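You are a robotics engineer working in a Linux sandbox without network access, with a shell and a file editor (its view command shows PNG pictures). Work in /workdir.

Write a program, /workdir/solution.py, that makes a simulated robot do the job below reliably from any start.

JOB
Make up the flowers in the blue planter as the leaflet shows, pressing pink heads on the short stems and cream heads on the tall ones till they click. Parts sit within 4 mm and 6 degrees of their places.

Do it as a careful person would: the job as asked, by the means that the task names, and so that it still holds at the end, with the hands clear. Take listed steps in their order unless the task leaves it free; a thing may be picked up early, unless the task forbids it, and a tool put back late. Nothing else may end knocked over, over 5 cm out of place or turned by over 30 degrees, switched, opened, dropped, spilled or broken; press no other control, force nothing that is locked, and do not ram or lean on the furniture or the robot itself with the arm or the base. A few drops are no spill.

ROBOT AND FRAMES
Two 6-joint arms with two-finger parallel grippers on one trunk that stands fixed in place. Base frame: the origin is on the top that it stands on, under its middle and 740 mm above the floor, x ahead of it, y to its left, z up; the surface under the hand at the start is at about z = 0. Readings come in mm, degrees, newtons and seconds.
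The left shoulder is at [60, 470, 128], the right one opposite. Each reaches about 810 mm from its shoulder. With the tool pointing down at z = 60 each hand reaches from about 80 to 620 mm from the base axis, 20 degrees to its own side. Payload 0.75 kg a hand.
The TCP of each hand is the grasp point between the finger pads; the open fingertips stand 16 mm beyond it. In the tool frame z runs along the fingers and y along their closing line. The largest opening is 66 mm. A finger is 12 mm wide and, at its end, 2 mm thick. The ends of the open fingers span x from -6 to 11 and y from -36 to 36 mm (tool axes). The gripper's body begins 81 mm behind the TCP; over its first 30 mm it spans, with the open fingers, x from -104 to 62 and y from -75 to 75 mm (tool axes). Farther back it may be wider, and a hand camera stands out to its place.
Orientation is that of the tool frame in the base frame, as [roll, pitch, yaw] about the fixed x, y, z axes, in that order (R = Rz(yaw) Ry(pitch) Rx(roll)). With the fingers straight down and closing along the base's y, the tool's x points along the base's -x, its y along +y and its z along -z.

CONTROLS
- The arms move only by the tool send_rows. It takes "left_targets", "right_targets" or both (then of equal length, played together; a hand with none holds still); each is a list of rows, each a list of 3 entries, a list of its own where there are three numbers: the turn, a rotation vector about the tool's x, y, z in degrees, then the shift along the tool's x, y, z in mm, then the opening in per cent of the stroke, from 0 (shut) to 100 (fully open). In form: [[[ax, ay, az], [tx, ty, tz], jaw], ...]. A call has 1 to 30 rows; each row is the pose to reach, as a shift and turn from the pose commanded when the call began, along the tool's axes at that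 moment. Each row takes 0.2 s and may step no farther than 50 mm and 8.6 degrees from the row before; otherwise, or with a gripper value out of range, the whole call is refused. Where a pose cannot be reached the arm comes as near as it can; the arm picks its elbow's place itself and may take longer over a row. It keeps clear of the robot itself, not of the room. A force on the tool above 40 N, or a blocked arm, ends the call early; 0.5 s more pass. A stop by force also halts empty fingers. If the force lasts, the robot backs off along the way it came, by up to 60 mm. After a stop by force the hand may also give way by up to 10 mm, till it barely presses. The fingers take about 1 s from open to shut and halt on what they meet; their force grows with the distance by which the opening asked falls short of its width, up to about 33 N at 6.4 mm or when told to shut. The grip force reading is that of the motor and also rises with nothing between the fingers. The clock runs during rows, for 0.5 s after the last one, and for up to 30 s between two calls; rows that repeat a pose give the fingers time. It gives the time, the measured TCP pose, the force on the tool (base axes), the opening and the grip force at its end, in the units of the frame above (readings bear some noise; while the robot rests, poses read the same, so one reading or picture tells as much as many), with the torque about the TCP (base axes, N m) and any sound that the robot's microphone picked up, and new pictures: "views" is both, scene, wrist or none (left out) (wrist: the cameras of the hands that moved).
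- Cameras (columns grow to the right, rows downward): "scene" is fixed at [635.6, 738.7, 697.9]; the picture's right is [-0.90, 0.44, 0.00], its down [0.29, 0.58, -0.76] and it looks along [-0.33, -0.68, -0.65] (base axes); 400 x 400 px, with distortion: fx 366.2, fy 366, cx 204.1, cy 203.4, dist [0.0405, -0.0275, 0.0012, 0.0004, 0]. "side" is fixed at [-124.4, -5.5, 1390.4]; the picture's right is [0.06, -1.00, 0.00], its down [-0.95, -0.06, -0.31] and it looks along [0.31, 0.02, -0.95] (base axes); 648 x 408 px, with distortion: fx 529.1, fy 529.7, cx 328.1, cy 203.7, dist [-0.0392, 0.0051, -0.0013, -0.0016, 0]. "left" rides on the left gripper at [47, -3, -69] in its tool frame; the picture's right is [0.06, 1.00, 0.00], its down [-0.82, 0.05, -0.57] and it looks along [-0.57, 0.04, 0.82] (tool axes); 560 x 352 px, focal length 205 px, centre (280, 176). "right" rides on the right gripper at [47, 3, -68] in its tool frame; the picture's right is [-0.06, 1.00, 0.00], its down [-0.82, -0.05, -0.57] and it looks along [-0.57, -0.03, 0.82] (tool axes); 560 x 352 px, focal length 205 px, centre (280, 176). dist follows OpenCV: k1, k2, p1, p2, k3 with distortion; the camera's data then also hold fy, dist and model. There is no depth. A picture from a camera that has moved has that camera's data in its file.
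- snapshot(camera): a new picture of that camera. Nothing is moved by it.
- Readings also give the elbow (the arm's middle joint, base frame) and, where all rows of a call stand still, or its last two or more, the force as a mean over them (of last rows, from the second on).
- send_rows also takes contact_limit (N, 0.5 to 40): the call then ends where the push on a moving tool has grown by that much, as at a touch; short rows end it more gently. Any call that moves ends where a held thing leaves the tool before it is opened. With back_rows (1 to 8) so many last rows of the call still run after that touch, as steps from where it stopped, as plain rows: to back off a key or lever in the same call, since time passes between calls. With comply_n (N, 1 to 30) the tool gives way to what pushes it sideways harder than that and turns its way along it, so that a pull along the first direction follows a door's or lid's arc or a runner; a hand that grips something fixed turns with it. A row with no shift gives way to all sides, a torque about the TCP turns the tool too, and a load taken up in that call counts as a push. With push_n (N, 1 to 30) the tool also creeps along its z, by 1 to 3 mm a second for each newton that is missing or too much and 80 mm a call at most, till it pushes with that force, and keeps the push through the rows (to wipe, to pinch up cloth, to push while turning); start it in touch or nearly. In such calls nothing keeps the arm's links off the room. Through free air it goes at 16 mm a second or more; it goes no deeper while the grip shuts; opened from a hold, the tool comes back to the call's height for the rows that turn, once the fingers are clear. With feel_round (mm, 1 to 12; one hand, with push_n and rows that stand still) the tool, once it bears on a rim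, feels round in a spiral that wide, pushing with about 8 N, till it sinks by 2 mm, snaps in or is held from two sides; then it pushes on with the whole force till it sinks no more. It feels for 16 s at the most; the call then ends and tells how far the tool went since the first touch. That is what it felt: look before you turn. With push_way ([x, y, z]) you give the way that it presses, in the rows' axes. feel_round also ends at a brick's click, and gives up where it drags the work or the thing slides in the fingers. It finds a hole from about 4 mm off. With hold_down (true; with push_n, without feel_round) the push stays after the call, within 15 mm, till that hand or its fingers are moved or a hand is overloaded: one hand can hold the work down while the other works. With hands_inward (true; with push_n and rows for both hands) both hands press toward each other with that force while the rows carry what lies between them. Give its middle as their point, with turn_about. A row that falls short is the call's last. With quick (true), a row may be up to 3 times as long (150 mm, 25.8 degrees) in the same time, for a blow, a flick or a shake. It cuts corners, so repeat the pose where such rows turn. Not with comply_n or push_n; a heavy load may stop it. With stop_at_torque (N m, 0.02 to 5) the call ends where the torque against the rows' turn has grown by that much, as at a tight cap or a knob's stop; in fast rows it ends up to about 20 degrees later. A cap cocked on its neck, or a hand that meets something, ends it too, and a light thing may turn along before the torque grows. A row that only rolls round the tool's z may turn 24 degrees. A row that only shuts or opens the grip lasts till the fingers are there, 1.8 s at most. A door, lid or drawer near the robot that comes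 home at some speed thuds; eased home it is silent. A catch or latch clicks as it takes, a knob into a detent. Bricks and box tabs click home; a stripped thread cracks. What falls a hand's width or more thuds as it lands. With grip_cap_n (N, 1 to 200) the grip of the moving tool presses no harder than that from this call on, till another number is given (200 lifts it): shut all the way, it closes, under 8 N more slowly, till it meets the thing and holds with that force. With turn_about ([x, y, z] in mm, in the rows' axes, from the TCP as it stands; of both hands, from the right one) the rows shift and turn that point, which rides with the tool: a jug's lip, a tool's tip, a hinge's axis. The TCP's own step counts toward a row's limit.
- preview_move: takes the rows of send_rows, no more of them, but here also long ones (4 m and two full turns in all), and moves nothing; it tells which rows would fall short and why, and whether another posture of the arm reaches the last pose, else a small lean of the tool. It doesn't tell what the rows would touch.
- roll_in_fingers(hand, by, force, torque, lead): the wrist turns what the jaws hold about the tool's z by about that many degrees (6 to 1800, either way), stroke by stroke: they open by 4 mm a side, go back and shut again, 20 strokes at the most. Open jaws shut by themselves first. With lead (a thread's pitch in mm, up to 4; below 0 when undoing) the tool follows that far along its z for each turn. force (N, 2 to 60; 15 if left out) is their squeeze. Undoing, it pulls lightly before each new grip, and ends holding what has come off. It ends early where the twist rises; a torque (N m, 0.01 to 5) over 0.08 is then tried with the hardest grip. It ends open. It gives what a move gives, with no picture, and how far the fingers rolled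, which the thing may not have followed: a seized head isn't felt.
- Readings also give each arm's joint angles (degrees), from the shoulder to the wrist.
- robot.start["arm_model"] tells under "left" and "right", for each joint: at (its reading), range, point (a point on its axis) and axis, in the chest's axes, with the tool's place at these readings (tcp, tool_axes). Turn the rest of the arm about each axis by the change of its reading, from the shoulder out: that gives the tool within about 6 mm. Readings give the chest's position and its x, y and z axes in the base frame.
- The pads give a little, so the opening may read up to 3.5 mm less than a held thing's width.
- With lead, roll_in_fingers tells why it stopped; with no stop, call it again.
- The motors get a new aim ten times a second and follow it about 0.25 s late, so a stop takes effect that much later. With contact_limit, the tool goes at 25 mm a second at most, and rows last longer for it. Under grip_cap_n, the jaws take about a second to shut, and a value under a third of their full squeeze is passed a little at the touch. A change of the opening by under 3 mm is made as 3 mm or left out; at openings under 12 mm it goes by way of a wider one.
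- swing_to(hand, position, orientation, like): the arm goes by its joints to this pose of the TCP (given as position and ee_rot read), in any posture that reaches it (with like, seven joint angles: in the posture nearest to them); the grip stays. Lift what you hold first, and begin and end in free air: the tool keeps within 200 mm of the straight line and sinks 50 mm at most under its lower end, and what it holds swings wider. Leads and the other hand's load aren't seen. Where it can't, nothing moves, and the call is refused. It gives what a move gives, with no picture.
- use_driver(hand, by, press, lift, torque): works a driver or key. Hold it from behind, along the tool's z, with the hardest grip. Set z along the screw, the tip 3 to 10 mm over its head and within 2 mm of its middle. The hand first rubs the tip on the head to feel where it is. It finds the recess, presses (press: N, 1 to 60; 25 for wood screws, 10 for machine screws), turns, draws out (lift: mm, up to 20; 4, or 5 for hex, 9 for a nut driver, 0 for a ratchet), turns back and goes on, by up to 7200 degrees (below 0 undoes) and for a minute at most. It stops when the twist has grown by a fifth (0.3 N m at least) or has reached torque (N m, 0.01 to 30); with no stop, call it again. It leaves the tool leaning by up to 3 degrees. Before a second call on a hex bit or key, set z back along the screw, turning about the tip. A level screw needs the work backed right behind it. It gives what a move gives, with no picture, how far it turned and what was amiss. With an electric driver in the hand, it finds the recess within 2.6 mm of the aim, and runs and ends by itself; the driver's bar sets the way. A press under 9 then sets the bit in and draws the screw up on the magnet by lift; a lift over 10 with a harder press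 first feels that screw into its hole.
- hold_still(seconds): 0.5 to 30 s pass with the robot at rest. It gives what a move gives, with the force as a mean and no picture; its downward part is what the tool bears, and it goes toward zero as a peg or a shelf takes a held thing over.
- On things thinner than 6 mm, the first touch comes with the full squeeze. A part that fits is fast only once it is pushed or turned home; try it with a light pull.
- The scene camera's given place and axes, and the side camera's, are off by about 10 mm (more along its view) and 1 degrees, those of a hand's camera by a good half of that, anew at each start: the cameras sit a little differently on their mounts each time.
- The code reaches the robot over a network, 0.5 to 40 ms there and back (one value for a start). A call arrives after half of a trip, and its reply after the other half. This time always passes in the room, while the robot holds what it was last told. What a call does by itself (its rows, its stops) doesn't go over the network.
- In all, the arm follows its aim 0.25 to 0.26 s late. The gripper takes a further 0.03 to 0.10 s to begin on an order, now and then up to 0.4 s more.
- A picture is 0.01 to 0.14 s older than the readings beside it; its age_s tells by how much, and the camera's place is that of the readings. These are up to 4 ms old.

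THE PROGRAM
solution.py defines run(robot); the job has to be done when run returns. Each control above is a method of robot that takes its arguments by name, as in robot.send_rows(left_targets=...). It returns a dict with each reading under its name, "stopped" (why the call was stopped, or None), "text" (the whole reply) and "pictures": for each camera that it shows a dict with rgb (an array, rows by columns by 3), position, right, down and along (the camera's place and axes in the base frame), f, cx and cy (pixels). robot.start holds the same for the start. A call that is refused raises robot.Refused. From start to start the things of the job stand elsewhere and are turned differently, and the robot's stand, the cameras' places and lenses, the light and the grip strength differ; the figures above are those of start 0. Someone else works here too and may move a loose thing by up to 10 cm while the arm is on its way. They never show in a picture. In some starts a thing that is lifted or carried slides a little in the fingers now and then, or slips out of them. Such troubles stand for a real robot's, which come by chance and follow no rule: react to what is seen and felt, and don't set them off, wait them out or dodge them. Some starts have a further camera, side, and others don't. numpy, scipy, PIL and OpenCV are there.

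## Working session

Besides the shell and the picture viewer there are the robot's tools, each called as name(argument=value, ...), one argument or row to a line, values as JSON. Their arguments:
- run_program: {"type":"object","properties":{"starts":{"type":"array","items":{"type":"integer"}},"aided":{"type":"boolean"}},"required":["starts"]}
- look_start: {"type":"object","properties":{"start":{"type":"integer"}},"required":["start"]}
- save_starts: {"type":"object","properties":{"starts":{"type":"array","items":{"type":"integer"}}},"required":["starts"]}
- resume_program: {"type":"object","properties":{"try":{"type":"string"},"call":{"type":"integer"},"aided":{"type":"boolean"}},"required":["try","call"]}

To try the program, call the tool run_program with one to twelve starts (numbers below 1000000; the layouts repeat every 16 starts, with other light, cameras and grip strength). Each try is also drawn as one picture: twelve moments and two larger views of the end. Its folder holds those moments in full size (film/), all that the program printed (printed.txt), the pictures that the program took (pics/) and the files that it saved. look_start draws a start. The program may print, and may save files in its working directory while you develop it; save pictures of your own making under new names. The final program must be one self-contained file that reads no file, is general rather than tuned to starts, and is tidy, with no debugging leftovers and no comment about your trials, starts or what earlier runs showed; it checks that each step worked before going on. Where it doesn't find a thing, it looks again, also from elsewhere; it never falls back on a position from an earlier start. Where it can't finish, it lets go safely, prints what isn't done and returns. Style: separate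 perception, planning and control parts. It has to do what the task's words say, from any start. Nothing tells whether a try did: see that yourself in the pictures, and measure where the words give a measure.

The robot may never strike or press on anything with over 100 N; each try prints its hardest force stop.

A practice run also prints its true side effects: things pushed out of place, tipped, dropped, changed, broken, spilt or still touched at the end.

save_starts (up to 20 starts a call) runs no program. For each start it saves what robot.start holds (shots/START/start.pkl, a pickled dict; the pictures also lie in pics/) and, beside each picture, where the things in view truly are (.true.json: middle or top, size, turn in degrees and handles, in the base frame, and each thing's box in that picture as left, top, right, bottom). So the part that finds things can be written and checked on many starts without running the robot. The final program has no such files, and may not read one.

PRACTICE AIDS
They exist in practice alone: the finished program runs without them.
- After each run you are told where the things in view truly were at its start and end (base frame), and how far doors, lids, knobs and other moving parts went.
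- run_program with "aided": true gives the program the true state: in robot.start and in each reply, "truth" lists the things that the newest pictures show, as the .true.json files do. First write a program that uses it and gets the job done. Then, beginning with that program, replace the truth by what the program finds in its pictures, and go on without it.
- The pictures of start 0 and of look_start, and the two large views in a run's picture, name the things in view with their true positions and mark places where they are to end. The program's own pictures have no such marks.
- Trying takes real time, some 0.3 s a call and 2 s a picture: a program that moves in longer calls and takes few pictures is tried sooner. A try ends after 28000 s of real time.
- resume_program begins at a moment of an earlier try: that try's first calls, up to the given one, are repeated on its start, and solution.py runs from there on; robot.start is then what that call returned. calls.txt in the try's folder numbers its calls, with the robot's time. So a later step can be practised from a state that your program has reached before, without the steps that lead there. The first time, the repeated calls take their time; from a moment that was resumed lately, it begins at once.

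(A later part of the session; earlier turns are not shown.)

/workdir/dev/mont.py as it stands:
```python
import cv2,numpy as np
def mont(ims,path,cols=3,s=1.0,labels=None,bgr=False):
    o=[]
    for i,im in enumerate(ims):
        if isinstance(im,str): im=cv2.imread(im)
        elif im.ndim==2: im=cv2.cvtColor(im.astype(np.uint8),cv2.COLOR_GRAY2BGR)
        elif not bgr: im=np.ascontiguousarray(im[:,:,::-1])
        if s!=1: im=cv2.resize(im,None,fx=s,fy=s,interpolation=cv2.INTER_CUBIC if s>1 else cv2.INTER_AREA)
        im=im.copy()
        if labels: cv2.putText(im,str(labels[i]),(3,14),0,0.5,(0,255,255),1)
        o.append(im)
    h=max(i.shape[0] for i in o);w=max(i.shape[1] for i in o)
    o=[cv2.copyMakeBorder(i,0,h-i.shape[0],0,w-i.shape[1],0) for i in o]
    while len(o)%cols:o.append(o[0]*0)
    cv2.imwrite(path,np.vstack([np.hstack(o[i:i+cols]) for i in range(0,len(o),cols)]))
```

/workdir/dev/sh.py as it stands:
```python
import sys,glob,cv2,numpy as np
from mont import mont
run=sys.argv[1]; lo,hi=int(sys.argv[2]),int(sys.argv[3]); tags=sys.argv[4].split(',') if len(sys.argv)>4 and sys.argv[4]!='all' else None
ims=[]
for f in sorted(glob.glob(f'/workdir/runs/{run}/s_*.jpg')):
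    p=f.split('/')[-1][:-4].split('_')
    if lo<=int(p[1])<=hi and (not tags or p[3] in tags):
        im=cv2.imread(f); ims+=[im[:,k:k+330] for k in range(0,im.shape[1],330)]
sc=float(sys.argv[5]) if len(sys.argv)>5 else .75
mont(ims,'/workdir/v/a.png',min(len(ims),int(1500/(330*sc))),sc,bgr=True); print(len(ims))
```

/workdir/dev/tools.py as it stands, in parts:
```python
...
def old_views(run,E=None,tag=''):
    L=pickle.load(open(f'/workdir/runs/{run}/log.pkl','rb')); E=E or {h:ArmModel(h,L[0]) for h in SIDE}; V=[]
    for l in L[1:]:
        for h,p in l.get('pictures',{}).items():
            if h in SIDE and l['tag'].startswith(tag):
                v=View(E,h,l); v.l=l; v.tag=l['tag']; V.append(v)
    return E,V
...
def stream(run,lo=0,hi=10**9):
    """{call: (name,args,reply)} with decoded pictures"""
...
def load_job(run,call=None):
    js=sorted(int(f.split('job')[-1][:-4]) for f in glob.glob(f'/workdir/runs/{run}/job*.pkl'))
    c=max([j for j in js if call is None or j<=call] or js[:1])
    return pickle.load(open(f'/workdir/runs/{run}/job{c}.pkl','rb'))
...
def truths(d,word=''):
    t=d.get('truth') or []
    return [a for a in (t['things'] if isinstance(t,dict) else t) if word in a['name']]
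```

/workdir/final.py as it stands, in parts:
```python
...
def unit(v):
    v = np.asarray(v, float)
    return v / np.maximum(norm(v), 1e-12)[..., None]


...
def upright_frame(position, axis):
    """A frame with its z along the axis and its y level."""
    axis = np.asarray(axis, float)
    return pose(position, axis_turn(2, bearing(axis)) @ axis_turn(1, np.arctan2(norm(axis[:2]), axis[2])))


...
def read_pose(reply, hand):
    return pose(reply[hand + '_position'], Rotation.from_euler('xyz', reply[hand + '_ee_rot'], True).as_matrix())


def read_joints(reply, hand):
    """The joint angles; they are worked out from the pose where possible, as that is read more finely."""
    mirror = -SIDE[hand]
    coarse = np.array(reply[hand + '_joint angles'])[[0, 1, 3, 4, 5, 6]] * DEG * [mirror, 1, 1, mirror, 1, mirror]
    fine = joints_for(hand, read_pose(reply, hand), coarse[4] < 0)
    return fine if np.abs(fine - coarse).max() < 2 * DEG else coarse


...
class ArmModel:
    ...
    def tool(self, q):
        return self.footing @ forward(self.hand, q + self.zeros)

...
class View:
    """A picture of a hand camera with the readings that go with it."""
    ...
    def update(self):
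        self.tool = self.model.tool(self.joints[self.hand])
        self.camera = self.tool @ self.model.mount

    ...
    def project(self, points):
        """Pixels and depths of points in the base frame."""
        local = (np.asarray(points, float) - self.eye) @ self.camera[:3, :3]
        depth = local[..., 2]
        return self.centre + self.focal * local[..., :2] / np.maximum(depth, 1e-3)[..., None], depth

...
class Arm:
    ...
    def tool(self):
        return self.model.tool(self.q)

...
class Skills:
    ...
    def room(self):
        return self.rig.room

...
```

```bash
cd /workdir/dev; awk '$1>=1034 && $1<=1215' ../runs/029_start12/out.txt | cut -c1-170 | grep -v "creep\| off \|move "; python sh.py 029_start12 1034 1215 all .55
```

```text
1035 confirm cream head 0.43 147 [ 0.39 -0.57 -0.58] [ 1.  -5.1  0. ]
1038 confirm cream head 0.35 339 [-0.3 -0.4 -1. ] [ 1.1 -0.9 -0. ]
1040 SETBACK the cream head is not where it was
1043 viewpoint left [-68. 119. 237.]
1045 viewpoint left [-144.  -82.  213.]
1047 viewpoint left [ 69.  -1. 261.]
1049 viewpoint left [ 55. 206. 168.]
1052 viewpoint right [  46. -176.  202.]
1054 viewpoint right [-119. -208.  125.]
1056 found [[cream head [436.  77.  22.] [ 0.39 -0.87 -0.3 ]]]
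1056 PICK cream head [436.  77.  22.] left 4.3 9.3 handover 
1059 confirm cream head 0.56 113 [3.3 0.3 3.1] [-2.7  0.4  0. ]
1062 confirm cream head 0.54 266 [2.6 1.2 0.6] [-8.1 -0.4 -0. ]
1064 confirm cream head 0.51 181 [ 0.36 -0.15 -0.02] [-2.4 -0.3  0. ]
1069 closed 41.9 33.2 [-17.6  -0.   -6.4] [0.76 0.   0.65]
1070 HOLD cream head left 5.4 handover 
1074 handover 0.76 103 [-0.02 -0.15 -0.22] [0.2 3.1 0.1]
1076 handover 0.84 122 [-0.42  0.17  0.36] [ 0.5  4.5 -0.4]
1082 closed 41.6 32.9 [ 9.4  0.  28.7] [-0.26 -0.   -0.97]
1086 HOLD cream head right 0.2  
1088 viewpoint left [ 81. 143.  29.]
1089 gauge [0.66 72 0.73] [1 52 0.95]
1089    goal [ 206.8 -136.4  188.9] change [-0.2  0.  -1.1] sd 3.74 tilt [-2.3 -0.5]
1092 gauge [0.72 93 0.79] [1 52 0.95]
1092    goal [ 206.8 -135.   188.2] change [ 0.   1.3 -0.8] sd 3.27 tilt [-2.9 -0.5]
1093 viewpoint left [-90. 155. 114.]
1094 gauge [0.8 47 0.61] [1 29 0.92]
1094    goal [ 205.7 -136.6  187.4] change [-1.1 -1.6 -0.7] sd 0.95 tilt [-1.6  2.5]
1096 viewpoint left [128.  35.  24.]
1097 gauge [0.85 83 0.99] [1 57 0.96]
1097    goal [ 206.3 -132.9  187.7] change [0.6 3.7 0.3] sd 0.58 tilt [-0.5  7. ]
1102 gauge [0.87 79 0.99] [1 57 0.96]
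1102    goal [ 206.3 -132.4  187.9] change [0.03 0.43 0.13] sd 0.59 tilt [-0.41  0.3 ]
1112       press 10 -1
1115 gauge [0.83 82 0.99] [1 57 0.96]
1115    goal [ 206.3 -132.3  187.9] change [-0.    0.15  0.  ] sd 0.62 tilt [-0.81 -0.34]
1117 SETBACK the cream head missed its stem
1117 HOLD cream head right 0.2  
1120 viewpoint left [ 81. 142.  29.]
1121 gauge [0.66 54 0.99] [1 50 0.95]
1121    goal [ 205.5 -136.3  188.3] change [-1.1  0.4 -1.7] sd 3.76 tilt [-2.7  5.3]
1124 gauge [0.81 69 0.99] [0.98 52 0.95]
1124    goal [ 206.3 -133.5  186.6] change [ 0.8  2.8 -1.8] sd 3.25 tilt [-0.72  0.  ]
1125 viewpoint left [-89. 155. 114.]
1126 gauge [0.83 62 0.98] [1 29 0.93]
1126    goal [ 205.  -135.7  186.2] change [-1.3 -2.2 -0.4] sd 0.69 tilt [-1.  -2.3]
1133 gauge [0.9 65 0.77] [0.95 29 0.31]
1133    goal [ 204.9 -135.7  186. ] change [-0.06 -0.03 -0.11] sd 0.61 tilt [-0.1 -2.4]
1138       press 12.5 -1
1141 gauge [0.97 60 0.98] [0.97 29 0.42]
1141    goal [ 204.8 -135.8  185.9] change [-0.08 -0.05 -0.1 ] sd 0.6 tilt [-0.5 -3.8]
1143 SETBACK the cream head missed its stem
1143 HOLD cream head right 0.2  
1146 viewpoint left [ 82. 143.  29.]
1147 gauge [0.82 46 0.91] [1 52 0.95]
1147    goal [ 204.8 -135.8  187.9] change [-1.8  0.8 -2.1] sd 3.73 tilt [-5.9 -1.3]
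1150 gauge [0.9 68 0.99] [1 52 0.95]
1150    goal [ 204.6 -136.   188.1] change [-0.18 -0.23  0.18] sd 3.2 tilt [-0.83 -0.39]
1152 viewpoint left [-138.  239.   51.]
1153 gauge [0.73 39 0.83] [1 30 0.94]
1153    goal [ 204.5 -136.1  188.1] change [-0.06 -0.1   0.01] sd 1.32 tilt [1.9 0.8]
1155 viewpoint left [130.  36.   4.]
1156 gauge [0.68 125 0.89] [1 60 0.96]
1156    goal [ 204.4 -136.4  188. ] change [-0.11 -0.26 -0.04] sd 0.67 tilt [3.3 3.3]
1161 gauge [0.72 122 0.99] [1 62 0.96]
1161    goal [ 204.7 -135.6  188.1] change [0.28 0.78 0.07] sd 0.59 tilt [1.  2.8]
1170       press 7.9 -0.5
1171       press 6.9 -0.5
1172       press 13.2 -0.4
1175 gauge [0.78 118 0.99] [1 62 0.96]
1175    goal [ 204.8 -135.1  188. ] change [ 0.08  0.5  -0.11] sd 0.6 tilt [2.5 3.4]
1177 SETBACK the cream head missed its stem
1177 HOLD cream head right 0.4  
1182 viewpoint left [ 82. 143.  29.]
1183 gauge [0.79 64 0.99] [0.98 50 0.52]
1183    goal [ 206.2 -136.8  189.3] change [-0.35  0.12 -0.69] sd 3.73 tilt [-1.2  0.4]
1186 gauge [0.9 73 0.99] [1 52 0.95]
1186    goal [ 207.5 -135.   187.7] change [ 1.3  1.7 -1.7] sd 3.3 tilt [ 0.5  -0.44]
1187 viewpoint left [-89. 155. 113.]
1188 gauge [0.84 53 0.98] [1 29 0.93]
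1188    goal [ 206.1 -137.5  187.4] change [-1.4 -2.4 -0.3] sd 0.69 tilt [ 1.4 -0.8]
1192 gauge [0.81 60 0.83] [0.96 27 0.41]
1192    goal [ 206.1 -137.2  186.8] change [ 0.01  0.3  -0.61] sd 0.58 tilt [-0.11 -0.36]
1199       press 2.2 -1.3
1200       press 6.5 -1.2
1201       press 10.3 -1.1
1204 gauge [0.79 61 0.71] [0.94 31 0.42]
1204    goal [ 206.7 -136.3  187. ] change [0.66 0.8  0.27] sd 0.58 tilt [-0.03 -0.35]
1206 SETBACK the cream head missed its stem
1206 HOLD cream head right 0.4  
1210 viewpoint left [ 82. 143.  29.]
1211 gauge [0.87 62 0.87] None
1212 viewpoint left [142.  82.  29.]
1213 gauge [0.9 71 0.8] None
1214 SETBACK the tall stem is not where it was
57
```

View /workdir/v/a.png

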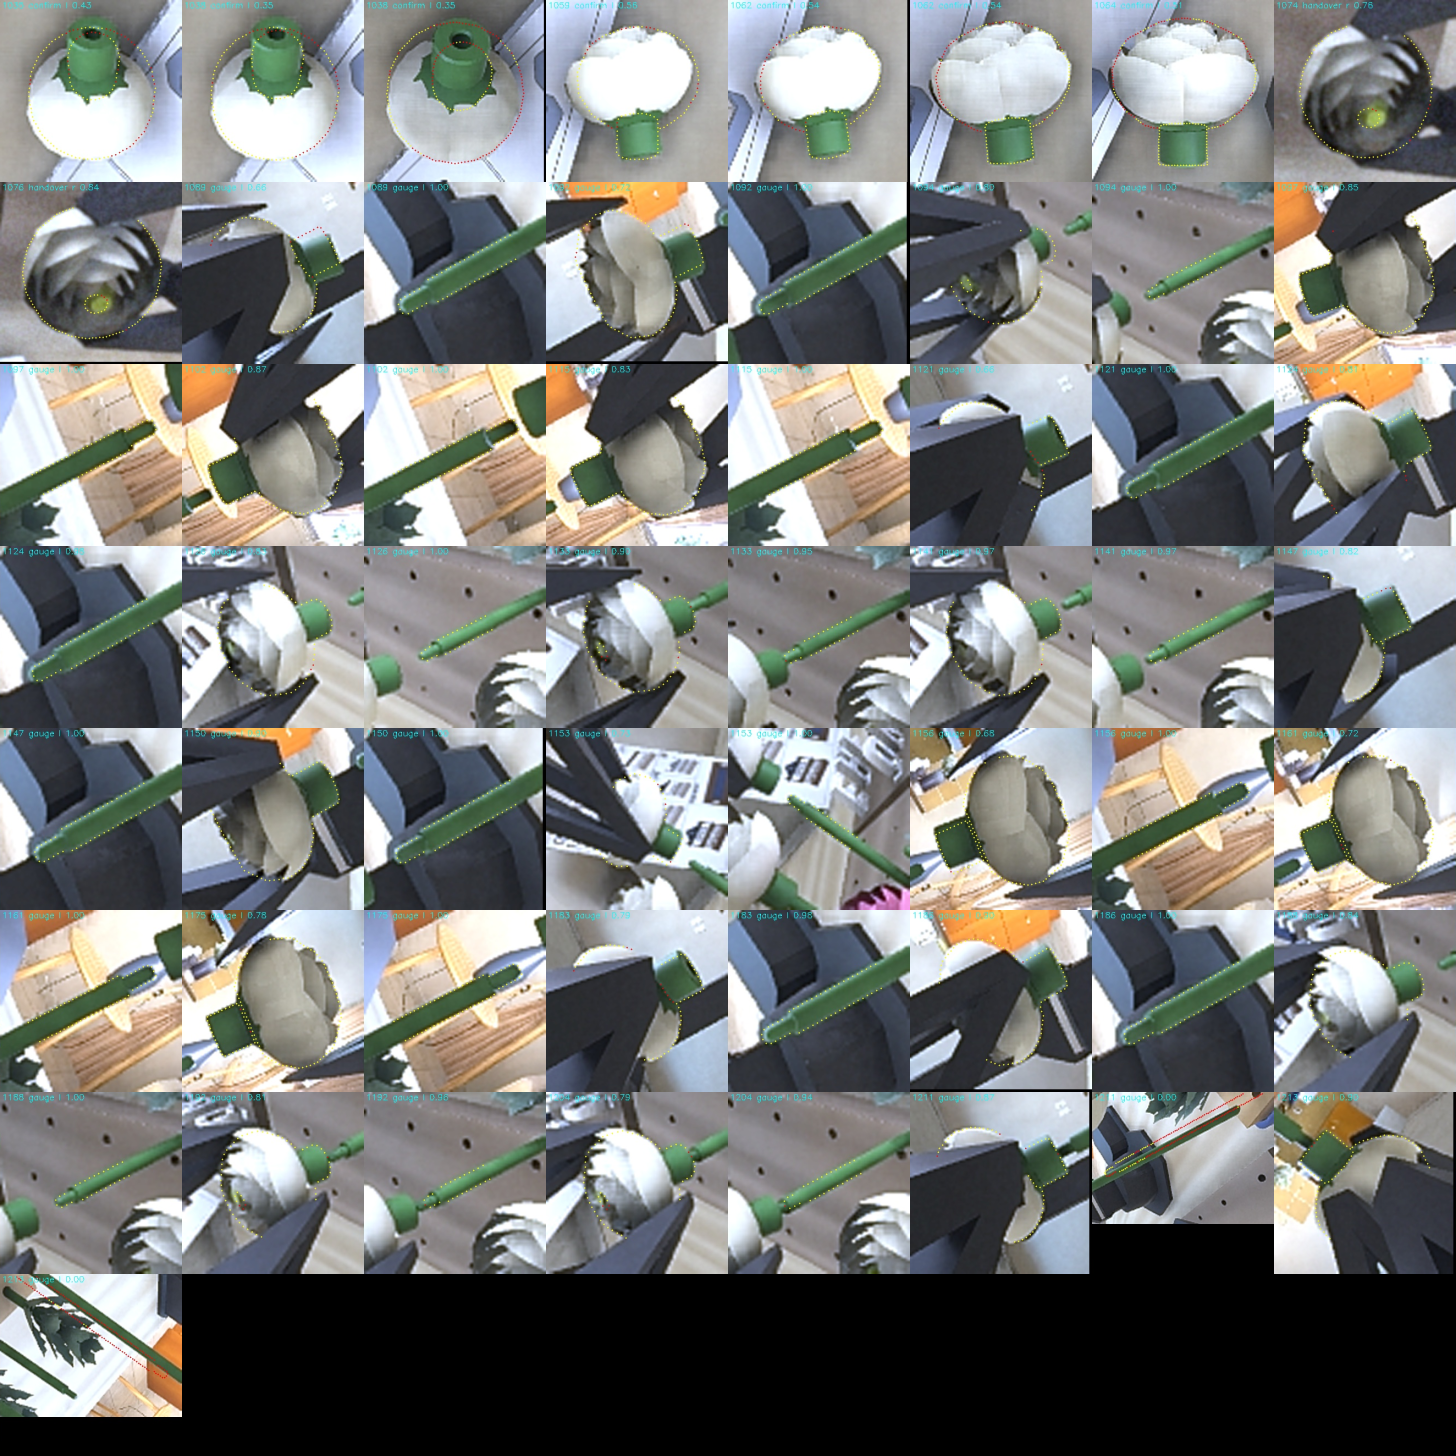

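```bash
cd /workdir/dev; awk '$1>=1097 && $1<=1117' ../runs/029_start12/out.txt | cut -c1-170;  awk '$1>=1126 && $1<=1141' ../runs/029_start12/out.txt | grep "creep\|press"| cut -c1-170; awk '$1>=1161 && $1<=1175' ../runs/029_start12/out.txt | grep "creep\|press"| cut -c1-170; awk '$1>=1192 && $1<=1204' ../runs/029_start12/out.txt | grep "creep\|press"| cut -c1-170; python sh.py 029_start12 1102 1115 all 1.1; cp ../v/a.png ../v/b.png; python sh.py 029_start12 1186 1204 all 1.1
```

```text
1097 gauge [0.85 83 0.99] [1 57 0.96]
1097    goal [ 206.3 -132.9  187.7] change [0.6 3.7 0.3] sd 0.58 tilt [-0.5  7. ]
1098       creep [ 0.2  0.6 -3.2] [2.5 4.4 2. ]
1099       creep [-0.2  0.5 -2.3] [2.4 4.2 1.9]
1100       creep [ 0.02  0.71 -0.56] [1.8 4.1 2.3]
1101       creep [-0.2   0.38  0.53] [1.9 4.1 1.5]
1102 gauge [0.87 79 0.99] [1 57 0.96]
1102    goal [ 206.3 -132.4  187.9] change [0.03 0.43 0.13] sd 0.59 tilt [-0.41  0.3 ]
1103       creep [ 0.9  1.2 -4.3] [1.1 2.3 0.8]
1104       creep [ 0.1  1.9 -4.2] [2.  2.8 2.6]
1105       creep [ 0.1  1.8 -4.2] [1.2 1.3 1.2]
1106       creep [ 0.1  1.1 -4.3] [1.1 0.9 1. ]
1107       creep [-0.5 -0.3 -4.5] [0.7 2.2 1.1]
1108       creep [-0.6 -0.6 -4.3] [1.  0.9 2.1]
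1109       creep [-0.6 -0.7 -3.5] [1.3 3.3 6.8]
1110       creep [-0.5 -1.3 -3.5] [3.  3.6 8.8]
1111       creep [-0.4 -0.6 -3.4] [1.3 3.3 9.7]
1112       creep [ 0.6 -0.9 -3.5] [ 2.7  2.5 11.5]
1112       press 10 -1
1115 gauge [0.83 82 0.99] [1 57 0.96]
1115    goal [ 206.3 -132.3  187.9] change [-0.    0.15  0.  ] sd 0.62 tilt [-0.81 -0.34]
1117 SETBACK the cream head missed its stem
1117 HOLD cream head right 0.2  
1117 move left [[-10 -7 71 -29 102 -52] [15 -30 100 0 90 0]]
1128       creep [ 0.1  3.  -5. ] [-0.3 -1.3  0.6]
1129       creep [ 1.3  2.  -3.4] [-0.2 -0.9  0.6]
1130       creep [ 0.7  0.9 -1.2] [-0.6 -0.8  0.6]
1131       creep [-0.23 -0.52 -0.99] [-0.2 -0.7  1.7]
1132       creep [-0.14 -0.31  0.01] [1.2 1.  1.9]
1134       creep [ 0.6  0.3 -4.6] [0.1 0.3 2.6]
1135       creep [ 0.5  0.1 -4.2] [-0.3 -0.5  2.2]
1136       creep [-0.  -0.7 -3.7] [0.  1.2 4.8]
1137       creep [ 0.2 -1.4 -3.7] [0.2 1.6 8.5]
1138       creep [ 0.3 -2.1 -3.5] [ 2.2  3.1 14.4]
1138       press 12.5 -1
1162       creep [ 0.9  2.2 -4. ] [2.  5.9 1.6]
1163       creep [ 1.   2.3 -3.9] [0.3 2.8 1.5]
1164       creep [ 0.8  1.1 -4.1] [1.5 2.9 1.7]
1165       creep [ 0.5  0.4 -4.2] [0.6 2.9 1.5]
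1166       creep [ 0.4 -0.2 -4.2] [0.3 2.8 2.1]
1167       creep [-0.4 -0.7 -3.1] [1.4 3.7 5.2]
1168       creep [-0.7 -0.7 -3.1] [1.2 3.7 5.8]
1169       creep [-1.1 -0.5 -3. ] [0.8 3.8 8.2]
1170       creep [-1.4 -0.  -3. ] [1.4 3.8 9.5]
1170       press 7.9 -0.5
1171       press 6.9 -0.5
1172       press 13.2 -0.4
1193       creep [ 1.   3.3 -5.9] [2.  2.2 0.9]
1194       creep [ 1.6  2.7 -5.6] [-1.4 -0.2  0.2]
1195       creep [ 1.5  2.2 -5.1] [-1.1 -3.7 -0.9]
1196       creep [ 0.9  1.3 -4.3] [-1.9 -2.9 -0.5]
1197       creep [ 0.4  0.9 -3.9] [-2.3 -4.   2.1]
1198       creep [ 0.1  0.1 -3.9] [-2.3 -2.7  3.3]
1199       creep [-0.4 -0.9 -3.8] [-1.9 -3.7  3.7]
1199       press 2.2 -1.3
1200       press 6.5 -1.2
1201       press 10.3 -1.1
4
8
```

View /workdir/v/b.png

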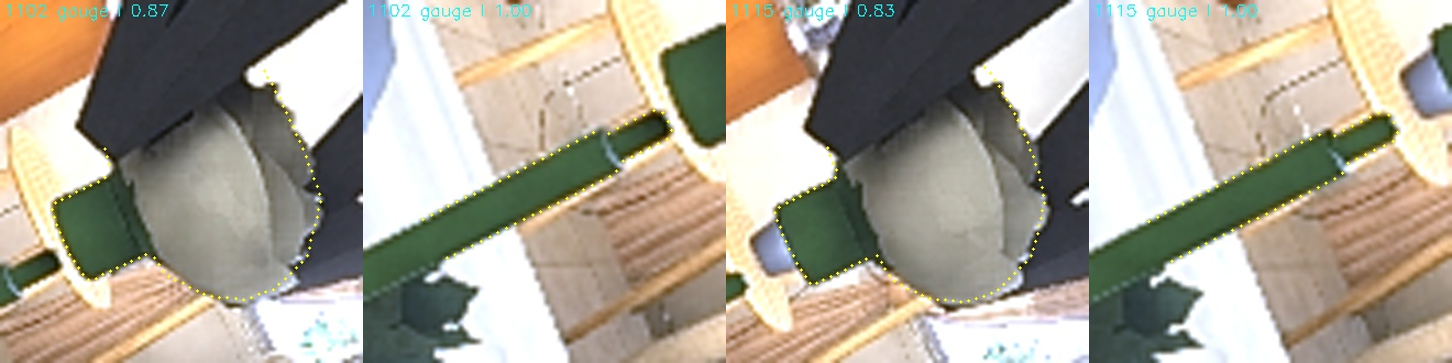

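View /workdir/v/a.png

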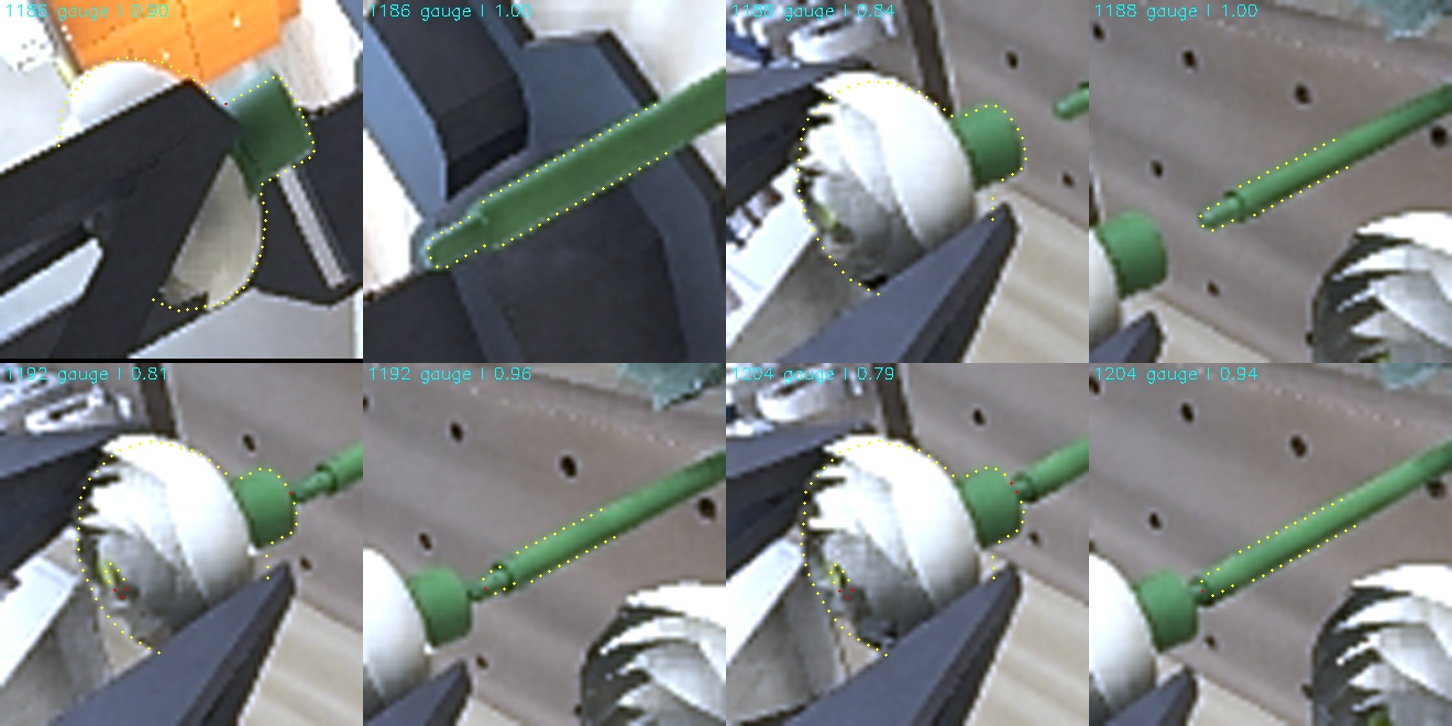

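```bash
cd /workdir/dev; cat > t36.py <<'E'
"""t36 RUN hand lo hi: readings, and same crops of the pictures"""
from tools import *
run,h,lo,hi=sys.argv[1],sys.argv[2],int(sys.argv[3]),int(sys.argv[4])
S=stream(run,lo,hi); job=load_job(run,lo); m=job.rig.link.models[h]; ims=[]
for c,(n,k,d) in S.items():
    if h+'_position' in d:
        q=read_joints(d,h); print(c,n,m.tool(q)[:3,3].round(1),(q/DEG).round(2),d[h+'_force'],d[h+'_width'],d.get('heard'))
    for hh,p in d['pictures'].items():
        v=View(job.rig.link.models,hh,d); 
        if not ims: px=v.project(m.tool(read_joints(d,h))[:3,3]-25*UP)[0].astype(int)
        im=cv2.resize(cv2.copyMakeBorder(p['rgb'],60,60,60,60,0)[px[1]+10:px[1]+110,px[0]+10:px[0]+110],None,fx=4.5,fy=4.5,interpolation=cv2.INTER_CUBIC); cv2.putText(im,str(c),(3,14),0,.5,(255,255,0)); ims.append(im)
mont(ims,'/workdir/v/a.png',min(3,len(ims)),1.0)
E
python t36.py 029_start12 right 1188 1206 | cut -c1-200
```

```text
Traceback (most recent call last):
  File "/workdir/dev/t36.py", line 9, in <module>
    v=View(job.rig.link.models,hh,d);
  File "/workdir/src/c_calib.py", line 13, in __init__
    self.openings = {name: reply[name + '_width'] for name in SIDE}
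                           ~~~~~^^^^^^^^^^^^^^^^^
KeyError: 'left_width'
```

View /workdir/v/a.png

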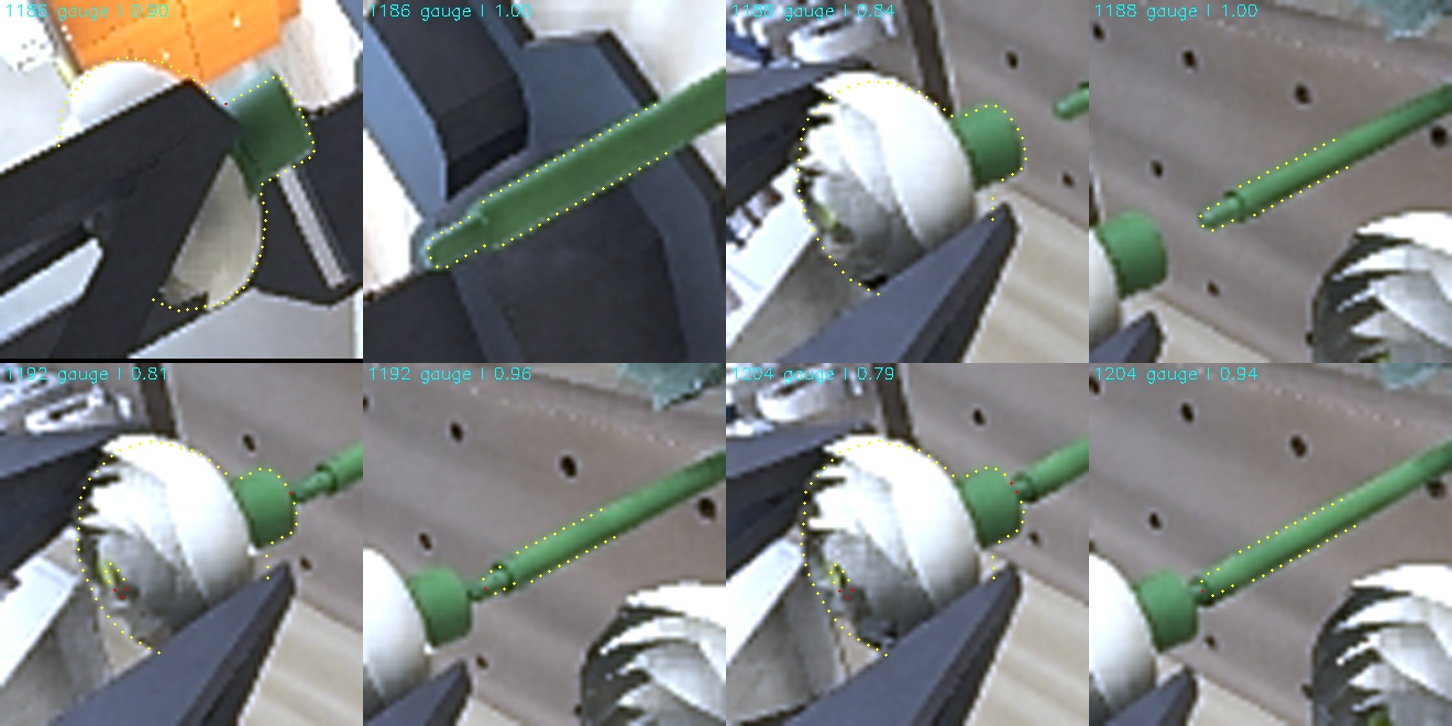

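```bash
cd /workdir/dev; python - <<'E'
s=open('t36.py').read()
s=s.replace("S=stream(run,lo,hi)","S=stream(run,lo-1,hi); rep={}").replace("    if h+'_position' in d:","    rep.update(d)\n    if c<lo: continue\n    if h+'_position' in d:").replace("View(job.rig.link.models,hh,d)","View(job.rig.link.models,hh,rep)").replace("m.tool(read_joints(d,h))[:3,3]-25","m.tool(read_joints(rep,h))[:3,3]-25")
open('t36.py','w').write(s)
E
python t36.py 029_start12 right 1188 1206 | cut -c1-200
```

```text
1189 send_rows [ 203.7 -137.2  225.5] [ 54.86   1.02  91.39  21.29  92.63 -96.13] [2.2, 2.2, 1.8] 41.1 None
1190 send_rows [ 203.3 -138.   222.7] [ 54.9    0.96  91.96  21.2   92.25 -95.82] [1.9, 3.3, 1.5] 41.1 None
1191 send_rows [ 203.3 -137.4  221.9] [ 54.95   1.    92.08  21.21  91.98 -95.83] [1.4, 2.0, 1.5] 41.1 None
1193 send_rows [ 202.1 -138.7  219.9] [ 55.1    0.91  92.52  20.99  91.94 -95.71] [2.0, 2.2, 0.9] 41.1 None
1194 send_rows [ 201.4 -138.1  219.6] [ 55.25   1.03  92.43  20.98  91.99 -95.69] [-1.4, -0.2, 0.2] 41.1 None
1195 send_rows [ 201.5 -137.6  219.1] [ 55.27   1.06  92.49  20.99  91.8  -95.69] [-1.1, -3.7, -0.9] 41.1 None
1196 send_rows [ 202.1 -136.7  218.3] [ 55.27   1.25  92.41  21.    91.66 -95.64] [-1.9, -2.9, -0.5] 41.1 None
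1197 send_rows [ 202.5 -136.3  217.9] [ 55.3    1.29  92.41  20.92  91.51 -95.63] [-2.3, -4.0, 2.1] 41.1 None
1198 send_rows [ 202.8 -135.6  217.8] [ 55.31   1.3   92.41  20.94  91.29 -95.62] [-2.3, -2.7, 3.3] 41.1 None
1199 send_rows [ 203.2 -134.7  217.8] [ 55.33   1.35  92.36  20.96  91.09 -95.6 ] [-1.9, -3.7, 3.7] 41.1 None
1200 send_rows [ 203.8 -133.5  217.7] [ 55.31   1.53  92.18  21.06  90.98 -95.81] [-2.1, -3.0, 8.0] 41.1 None
1201 send_rows [ 204.2 -133.4  217.6] [ 55.32   1.67  92.    20.94  91.13 -95.87] [-1.7, -3.2, 11.8] 41.1 None
1202 send_rows [ 205.6 -133.4  214.7] [ 55.21   2.09  92.01  20.8   91.12 -96.03] [2.0, 3.2, 2.2] 41.1 None
1203 send_rows [ 205.7 -134.1  226.2] [ 55.1    2.02  89.92  20.89  93.42 -95.47] [-0.6, 0.6, -2.9] 41.1 None
1205 send_rows [ 206.  -135.1  225.6] [ 55.03   1.96  90.09  20.77  93.44 -95.58] [1.6, 4.7, 1.7] 41.1 None
1206 send_rows [ 205.8 -137.6  279. ] [ 54.84   1.94  79.87  21.06 102.94 -92.54] [-2.6, -3.6, -2.9] 41.1 None
```

View /workdir/v/a.png

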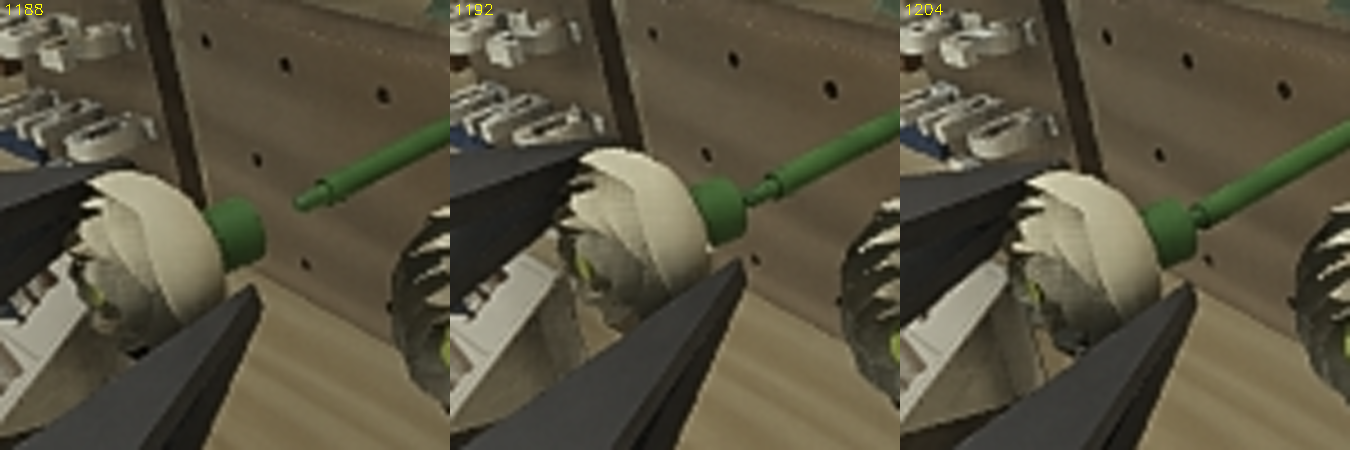

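```bash
cd /workdir/dev; awk '$1>=1214' ../runs/029_start12/out.txt | cut -c1-200 | grep "STEP\|PICK\|HOLD\|INSPECT\|found\|shows tall\|TRUTH" | grep -v "PICK pink"; python - <<'E'
from tools import *
S=stream('029_start2',680,684)
for c in S:
    t=truths(S[c][2],'pink')+truths(S[c][2],'short')
    if t: print(c,t[0],t[-1]); break
E
```

```text
1226 HOLD cream head right 0.8  
1249 HOLD cream head right 0.8  
1271 HOLD cream head right 5.8  relay
1281 STEP inspect t=2310 cpu=271
1290 shows tall stem 1 9 [ 0.34 -0.01  0.  ]
1290 shows tall stem 0.7 16 [-0.88  0.93 -0.02]
1290 shows tall stem 0.9 43 [-0.11 -0.21  0.  ]
1290 shows tall stem 1 19 [ 0.09 -0.    0.  ]
1290 shows tall stem 0.5 28 [-1.3  1.8 -0. ]
1290 shows tall stem 0.81 25 [-0.27 -0.32  0.  ]
1290 shows tall stem 0.92 62 [ 0.37 -0.02  0.01]
1290 shows tall stem 0.97 40 [-0.8  1.7 -0. ]
1290 shows tall stem 0.87 15 [-0.24 -0.21 -0.  ]
1290 shows tall stem 0.31 88 [-1.8  1.1  1.1]
1290 shows tall stem 0 48 [0. 0. 0.]
1290 shows tall stem 0 46 [-0.09 -0.06 -0.  ]
1290 INSPECT [[tall stem 10]]
1306 found [[planter [188. -31.  23.] [0. 0. 1.]] [tall stem [267.  87.   7.] [ 0.53 -0.85  0.04]] [pink head [96. 22. 21.] [0. 0. 1.]] [cream head [321.  -7.  20.] [ 0.27 -0.54  0.8 ]]]
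1306 STEP pink head 5 t=2389 cpu=282
1385 STEP tall stem 10 t=2566 cpu=337
1385 PICK tall stem [267.  87.   7.] right 3 3.9  
1398 HOLD tall stem right 0.9  
1423 shows tall stem 0.81 121 [ 0.09 -0.28 -0.59]
1423 STEP cream head 10 t=2627 cpu=340
1423 PICK cream head [321.  -7.  20.] right 0.6 0.8  
1446 found [[planter [192. -31.  23.] [0. 0. 1.]]]
1536 found [[planter [188. -32.  23.] [0. 0. 1.]] [pink head [96. 22. 20.] [0. 0. 1.]]]
1551 found []
1566 found []
1582 found []
1597 found []
1612 found []
1626 found []
1638 found []
1639 TRUTH block:1,0,0 sprig:1,0,0 sprig:1,0,0 sprig:1,0,0 sprig:1,0,0 short:1,0,0 short:1,0,0 short:1,0,0 tall:1,0,2 tall:2,0,1 tall:2,0,2 tall:2,0,1 pink:79,-132,0!! pink:1,1,0 pink:1,1,0
680 {'name': 'pink flower head', 'centre': [151.0, 43.0, 162.0], 'size': [43.0, 42.0, 40.0], 'yaw': 158.0, 'tilt': 2, 'foot_top_z': [141.0, 183.0]} {'name': 'short flower stem', 'centre': [147.0, 115.0, 75.0], 'size': [7.0, 7.0, 134.0], 'yaw': -57.0, 'tilt': 0, 'foot_top_z': [8.0, 142.0]}
```

View /workdir/runs/029_start12/film.png

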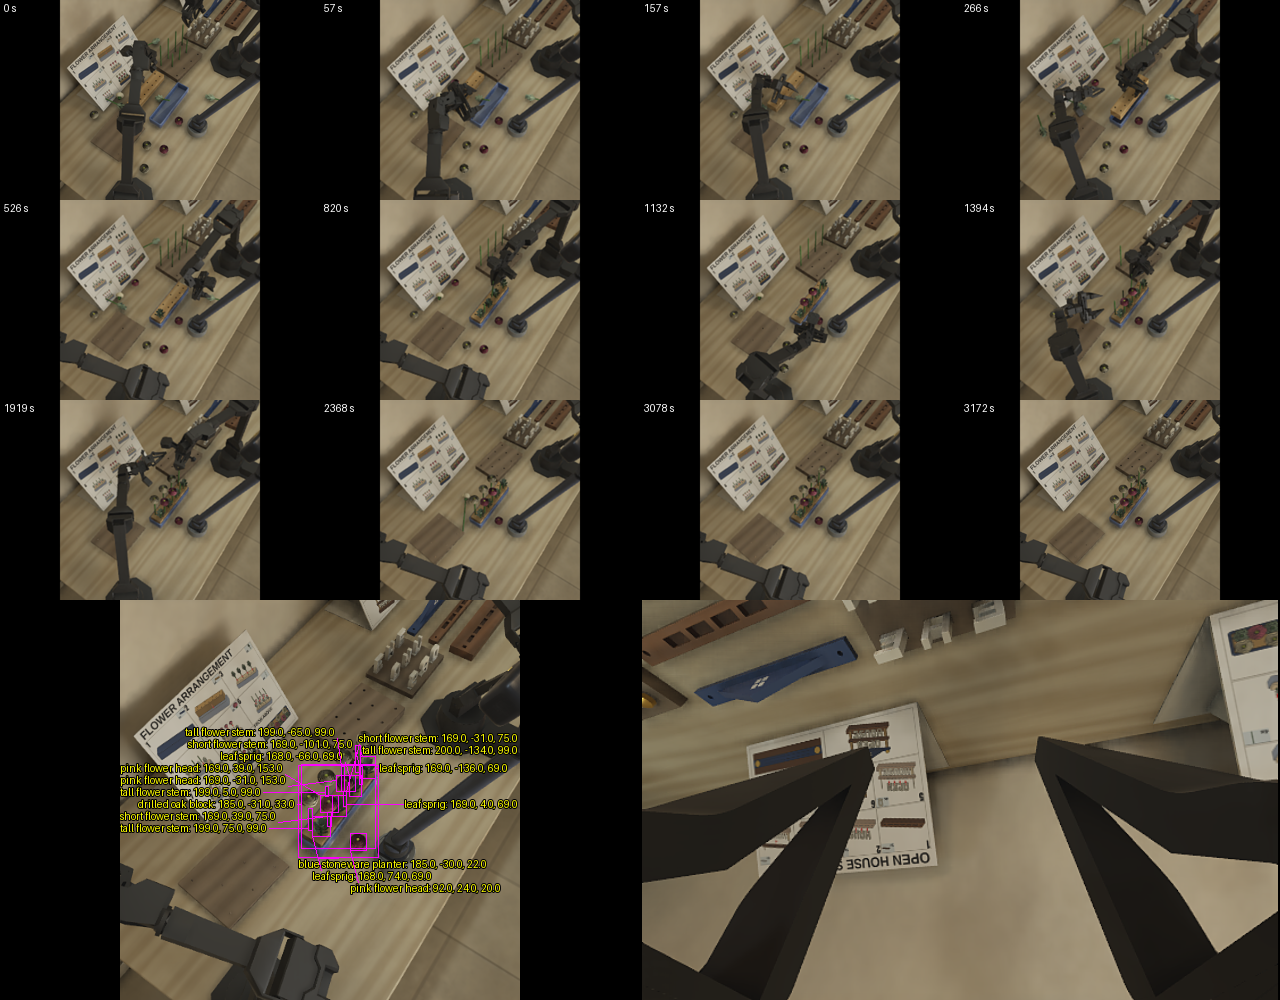

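```bash
cd /workdir/dev; cat > t37.py <<'E'
"""collects the gauge episodes of heads: /tmp/head_eps.pkl"""
from tools import *
import re
eps=[]
for run in sys.argv[1:]:
    L=open(f'/workdir/runs/{run}/out.txt').read().split('\n'); step=None; cur=None; todo=[]
    for l in L:
        w=l.split()
        if len(w)<2 or not w[0].isdigit(): continue
        c=int(w[0])
        if w[1]=='STEP': step=(c,' '.join(w[2:4]),w[4]) if 'head' in l else None
        if not step: continue
        if w[1]=='closed':
            n=[float(x) for x in re.findall(r'-?\d+\.?\d*',l)][-6:]; held=upright_frame(n[:3],unit(n[3:])); chain=False
        if w[1]=='HOLD': cur=dict(run=run,step=step,hand=w[4],held=held,calls=[],ok=None,chain=chain); todo.append(cur); chain=True
        if w[1]=='gauge' and cur and cur['ok'] is None: cur['calls'].append(c)
        if cur and cur['ok'] is None and 'snap' in l: cur['ok']=True
        if cur and cur['ok'] is None and w[1]=='SETBACK': cur['ok']=False
    for e in todo:
        if len(e['calls'])<2: continue
        try: job=load_job(run,e['step'][0])
        except Exception as x: print('no job',run,x); break
        S=stream(run,e['calls'][0]-1,e['calls'][-1]); rep={}; e['reps']=[]
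        for c,(n,k,d) in S.items():
            rep.update(d)
            if c in e['calls']: e['reps'].append(dict(rep))
        e['models']=job.rig.link.models; stem=job.done[('short stem' if 'pink' in e['step'][1] else 'tall stem',int(e['step'][2]))]
        e['stem']=(stem.kind,stem.frame); e['others']=[(t.kind,t.frame) for t in job.rig.room.things if t is not stem and t.fitted]
        eps.append(e); print(run,e['step'],e['calls'],e['ok'])
pickle.dump(eps,open('/tmp/head_eps.pkl','wb'))
E
python t37.py 029_start2 029_start12 028_start0 028_start3 028_start6 028_start9
```

```text
029_start2 (596, 'pink head', '1') [613, 616, 619, 624] True
029_start2 (644, 'pink head', '3') [662, 665, 668, 672, 683] False
029_start2 (644, 'pink head', '3') [691, 694, 697, 705] True
029_start2 (724, 'pink head', '5') [740, 743, 745, 752] True
029_start2 (939, 'cream head', '7') [957, 960, 963, 970] True
029_start2 (988, 'cream head', '8') [1005, 1008, 1010, 1018] True
029_start2 (1033, 'cream head', '9') [1049, 1052, 1055, 1061] True
029_start2 (1079, 'cream head', '10') [1098, 1101, 1104, 1111] True
029_start12 (516, 'pink head', '1') [534, 537, 540, 544] True
029_start12 (562, 'pink head', '3') [581, 584, 587, 593] True
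029_start12 (868, 'cream head', '7') [885, 888, 891, 897] True
029_start12 (924, 'cream head', '8') [941, 944, 947, 952] True
029_start12 (979, 'cream head', '9') [995, 998, 1001, 1006] True
029_start12 (1031, 'cream head', '10') [1089, 1092, 1094, 1097, 1102, 1115] False
029_start12 (1031, 'cream head', '10') [1121, 1124, 1126, 1133, 1141] False
029_start12 (1031, 'cream head', '10') [1147, 1150, 1153, 1156, 1161, 1175] False
029_start12 (1031, 'cream head', '10') [1183, 1186, 1188, 1192, 1204] False
029_start12 (1031, 'cream head', '10') [1211, 1213] False
029_start12 (1031, 'cream head', '10') [1233, 1235] False
029_start12 (1031, 'cream head', '10') [1256, 1259, 1262, 1265, 1268, 1270] False
028_start0 (400, 'pink head', '1') [419, 422, 425, 430] True
028_start0 (447, 'pink head', '3') [465, 468, 471, 478] True
028_start0 (497, 'pink head', '5') [515, 518, 521, 528] True
028_start0 (699, 'cream head', '7') [717, 720, 722, 727] True
028_start0 (747, 'cream head', '8') [764, 767, 769, 774] True
028_start0 (791, 'cream head', '9') [809, 812, 815, 821, 832, 835, 838, 843] True
028_start0 (872, 'cream head', '10') [890, 893, 896, 902] True
028_start6 (543, 'pink head', '1') [563, 566, 569, 577] True
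028_start6 (596, 'pink head', '3') [616, 619, 622, 627] True
028_start6 (647, 'pink head', '5') [665, 668, 670, 675] True
028_start6 (836, 'cream head', '7') [854, 857, 860, 866] True
028_start6 (892, 'cream head', '8') [911, 914, 916, 920] True
028_start6 (944, 'cream head', '9') [961, 964, 966, 972] True
028_start6 (997, 'cream head', '10') [1055, 1058, 1061, 1068] True
028_start9 (492, 'pink head', '1') [511, 514, 517, 521] True
028_start9 (542, 'pink head', '3') [562, 565, 568, 575] True
028_start9 (589, 'pink head', '5') [607, 610, 612, 618] True
028_start9 (820, 'cream head', '7') [842, 845, 848, 853] True
028_start9 (871, 'cream head', '8') [890, 893, 896, 903, 911] False
028_start9 (871, 'cream head', '8') [921, 924, 926, 932] True
028_start9 (947, 'cream head', '9') [963, 966, 969, 973] True
028_start9 (947, 'cream head', '9') [993, 996, 999, 1001] None
028_start9 (1023, 'cream head', '10') [1042, 1045, 1048, 1056] True
```

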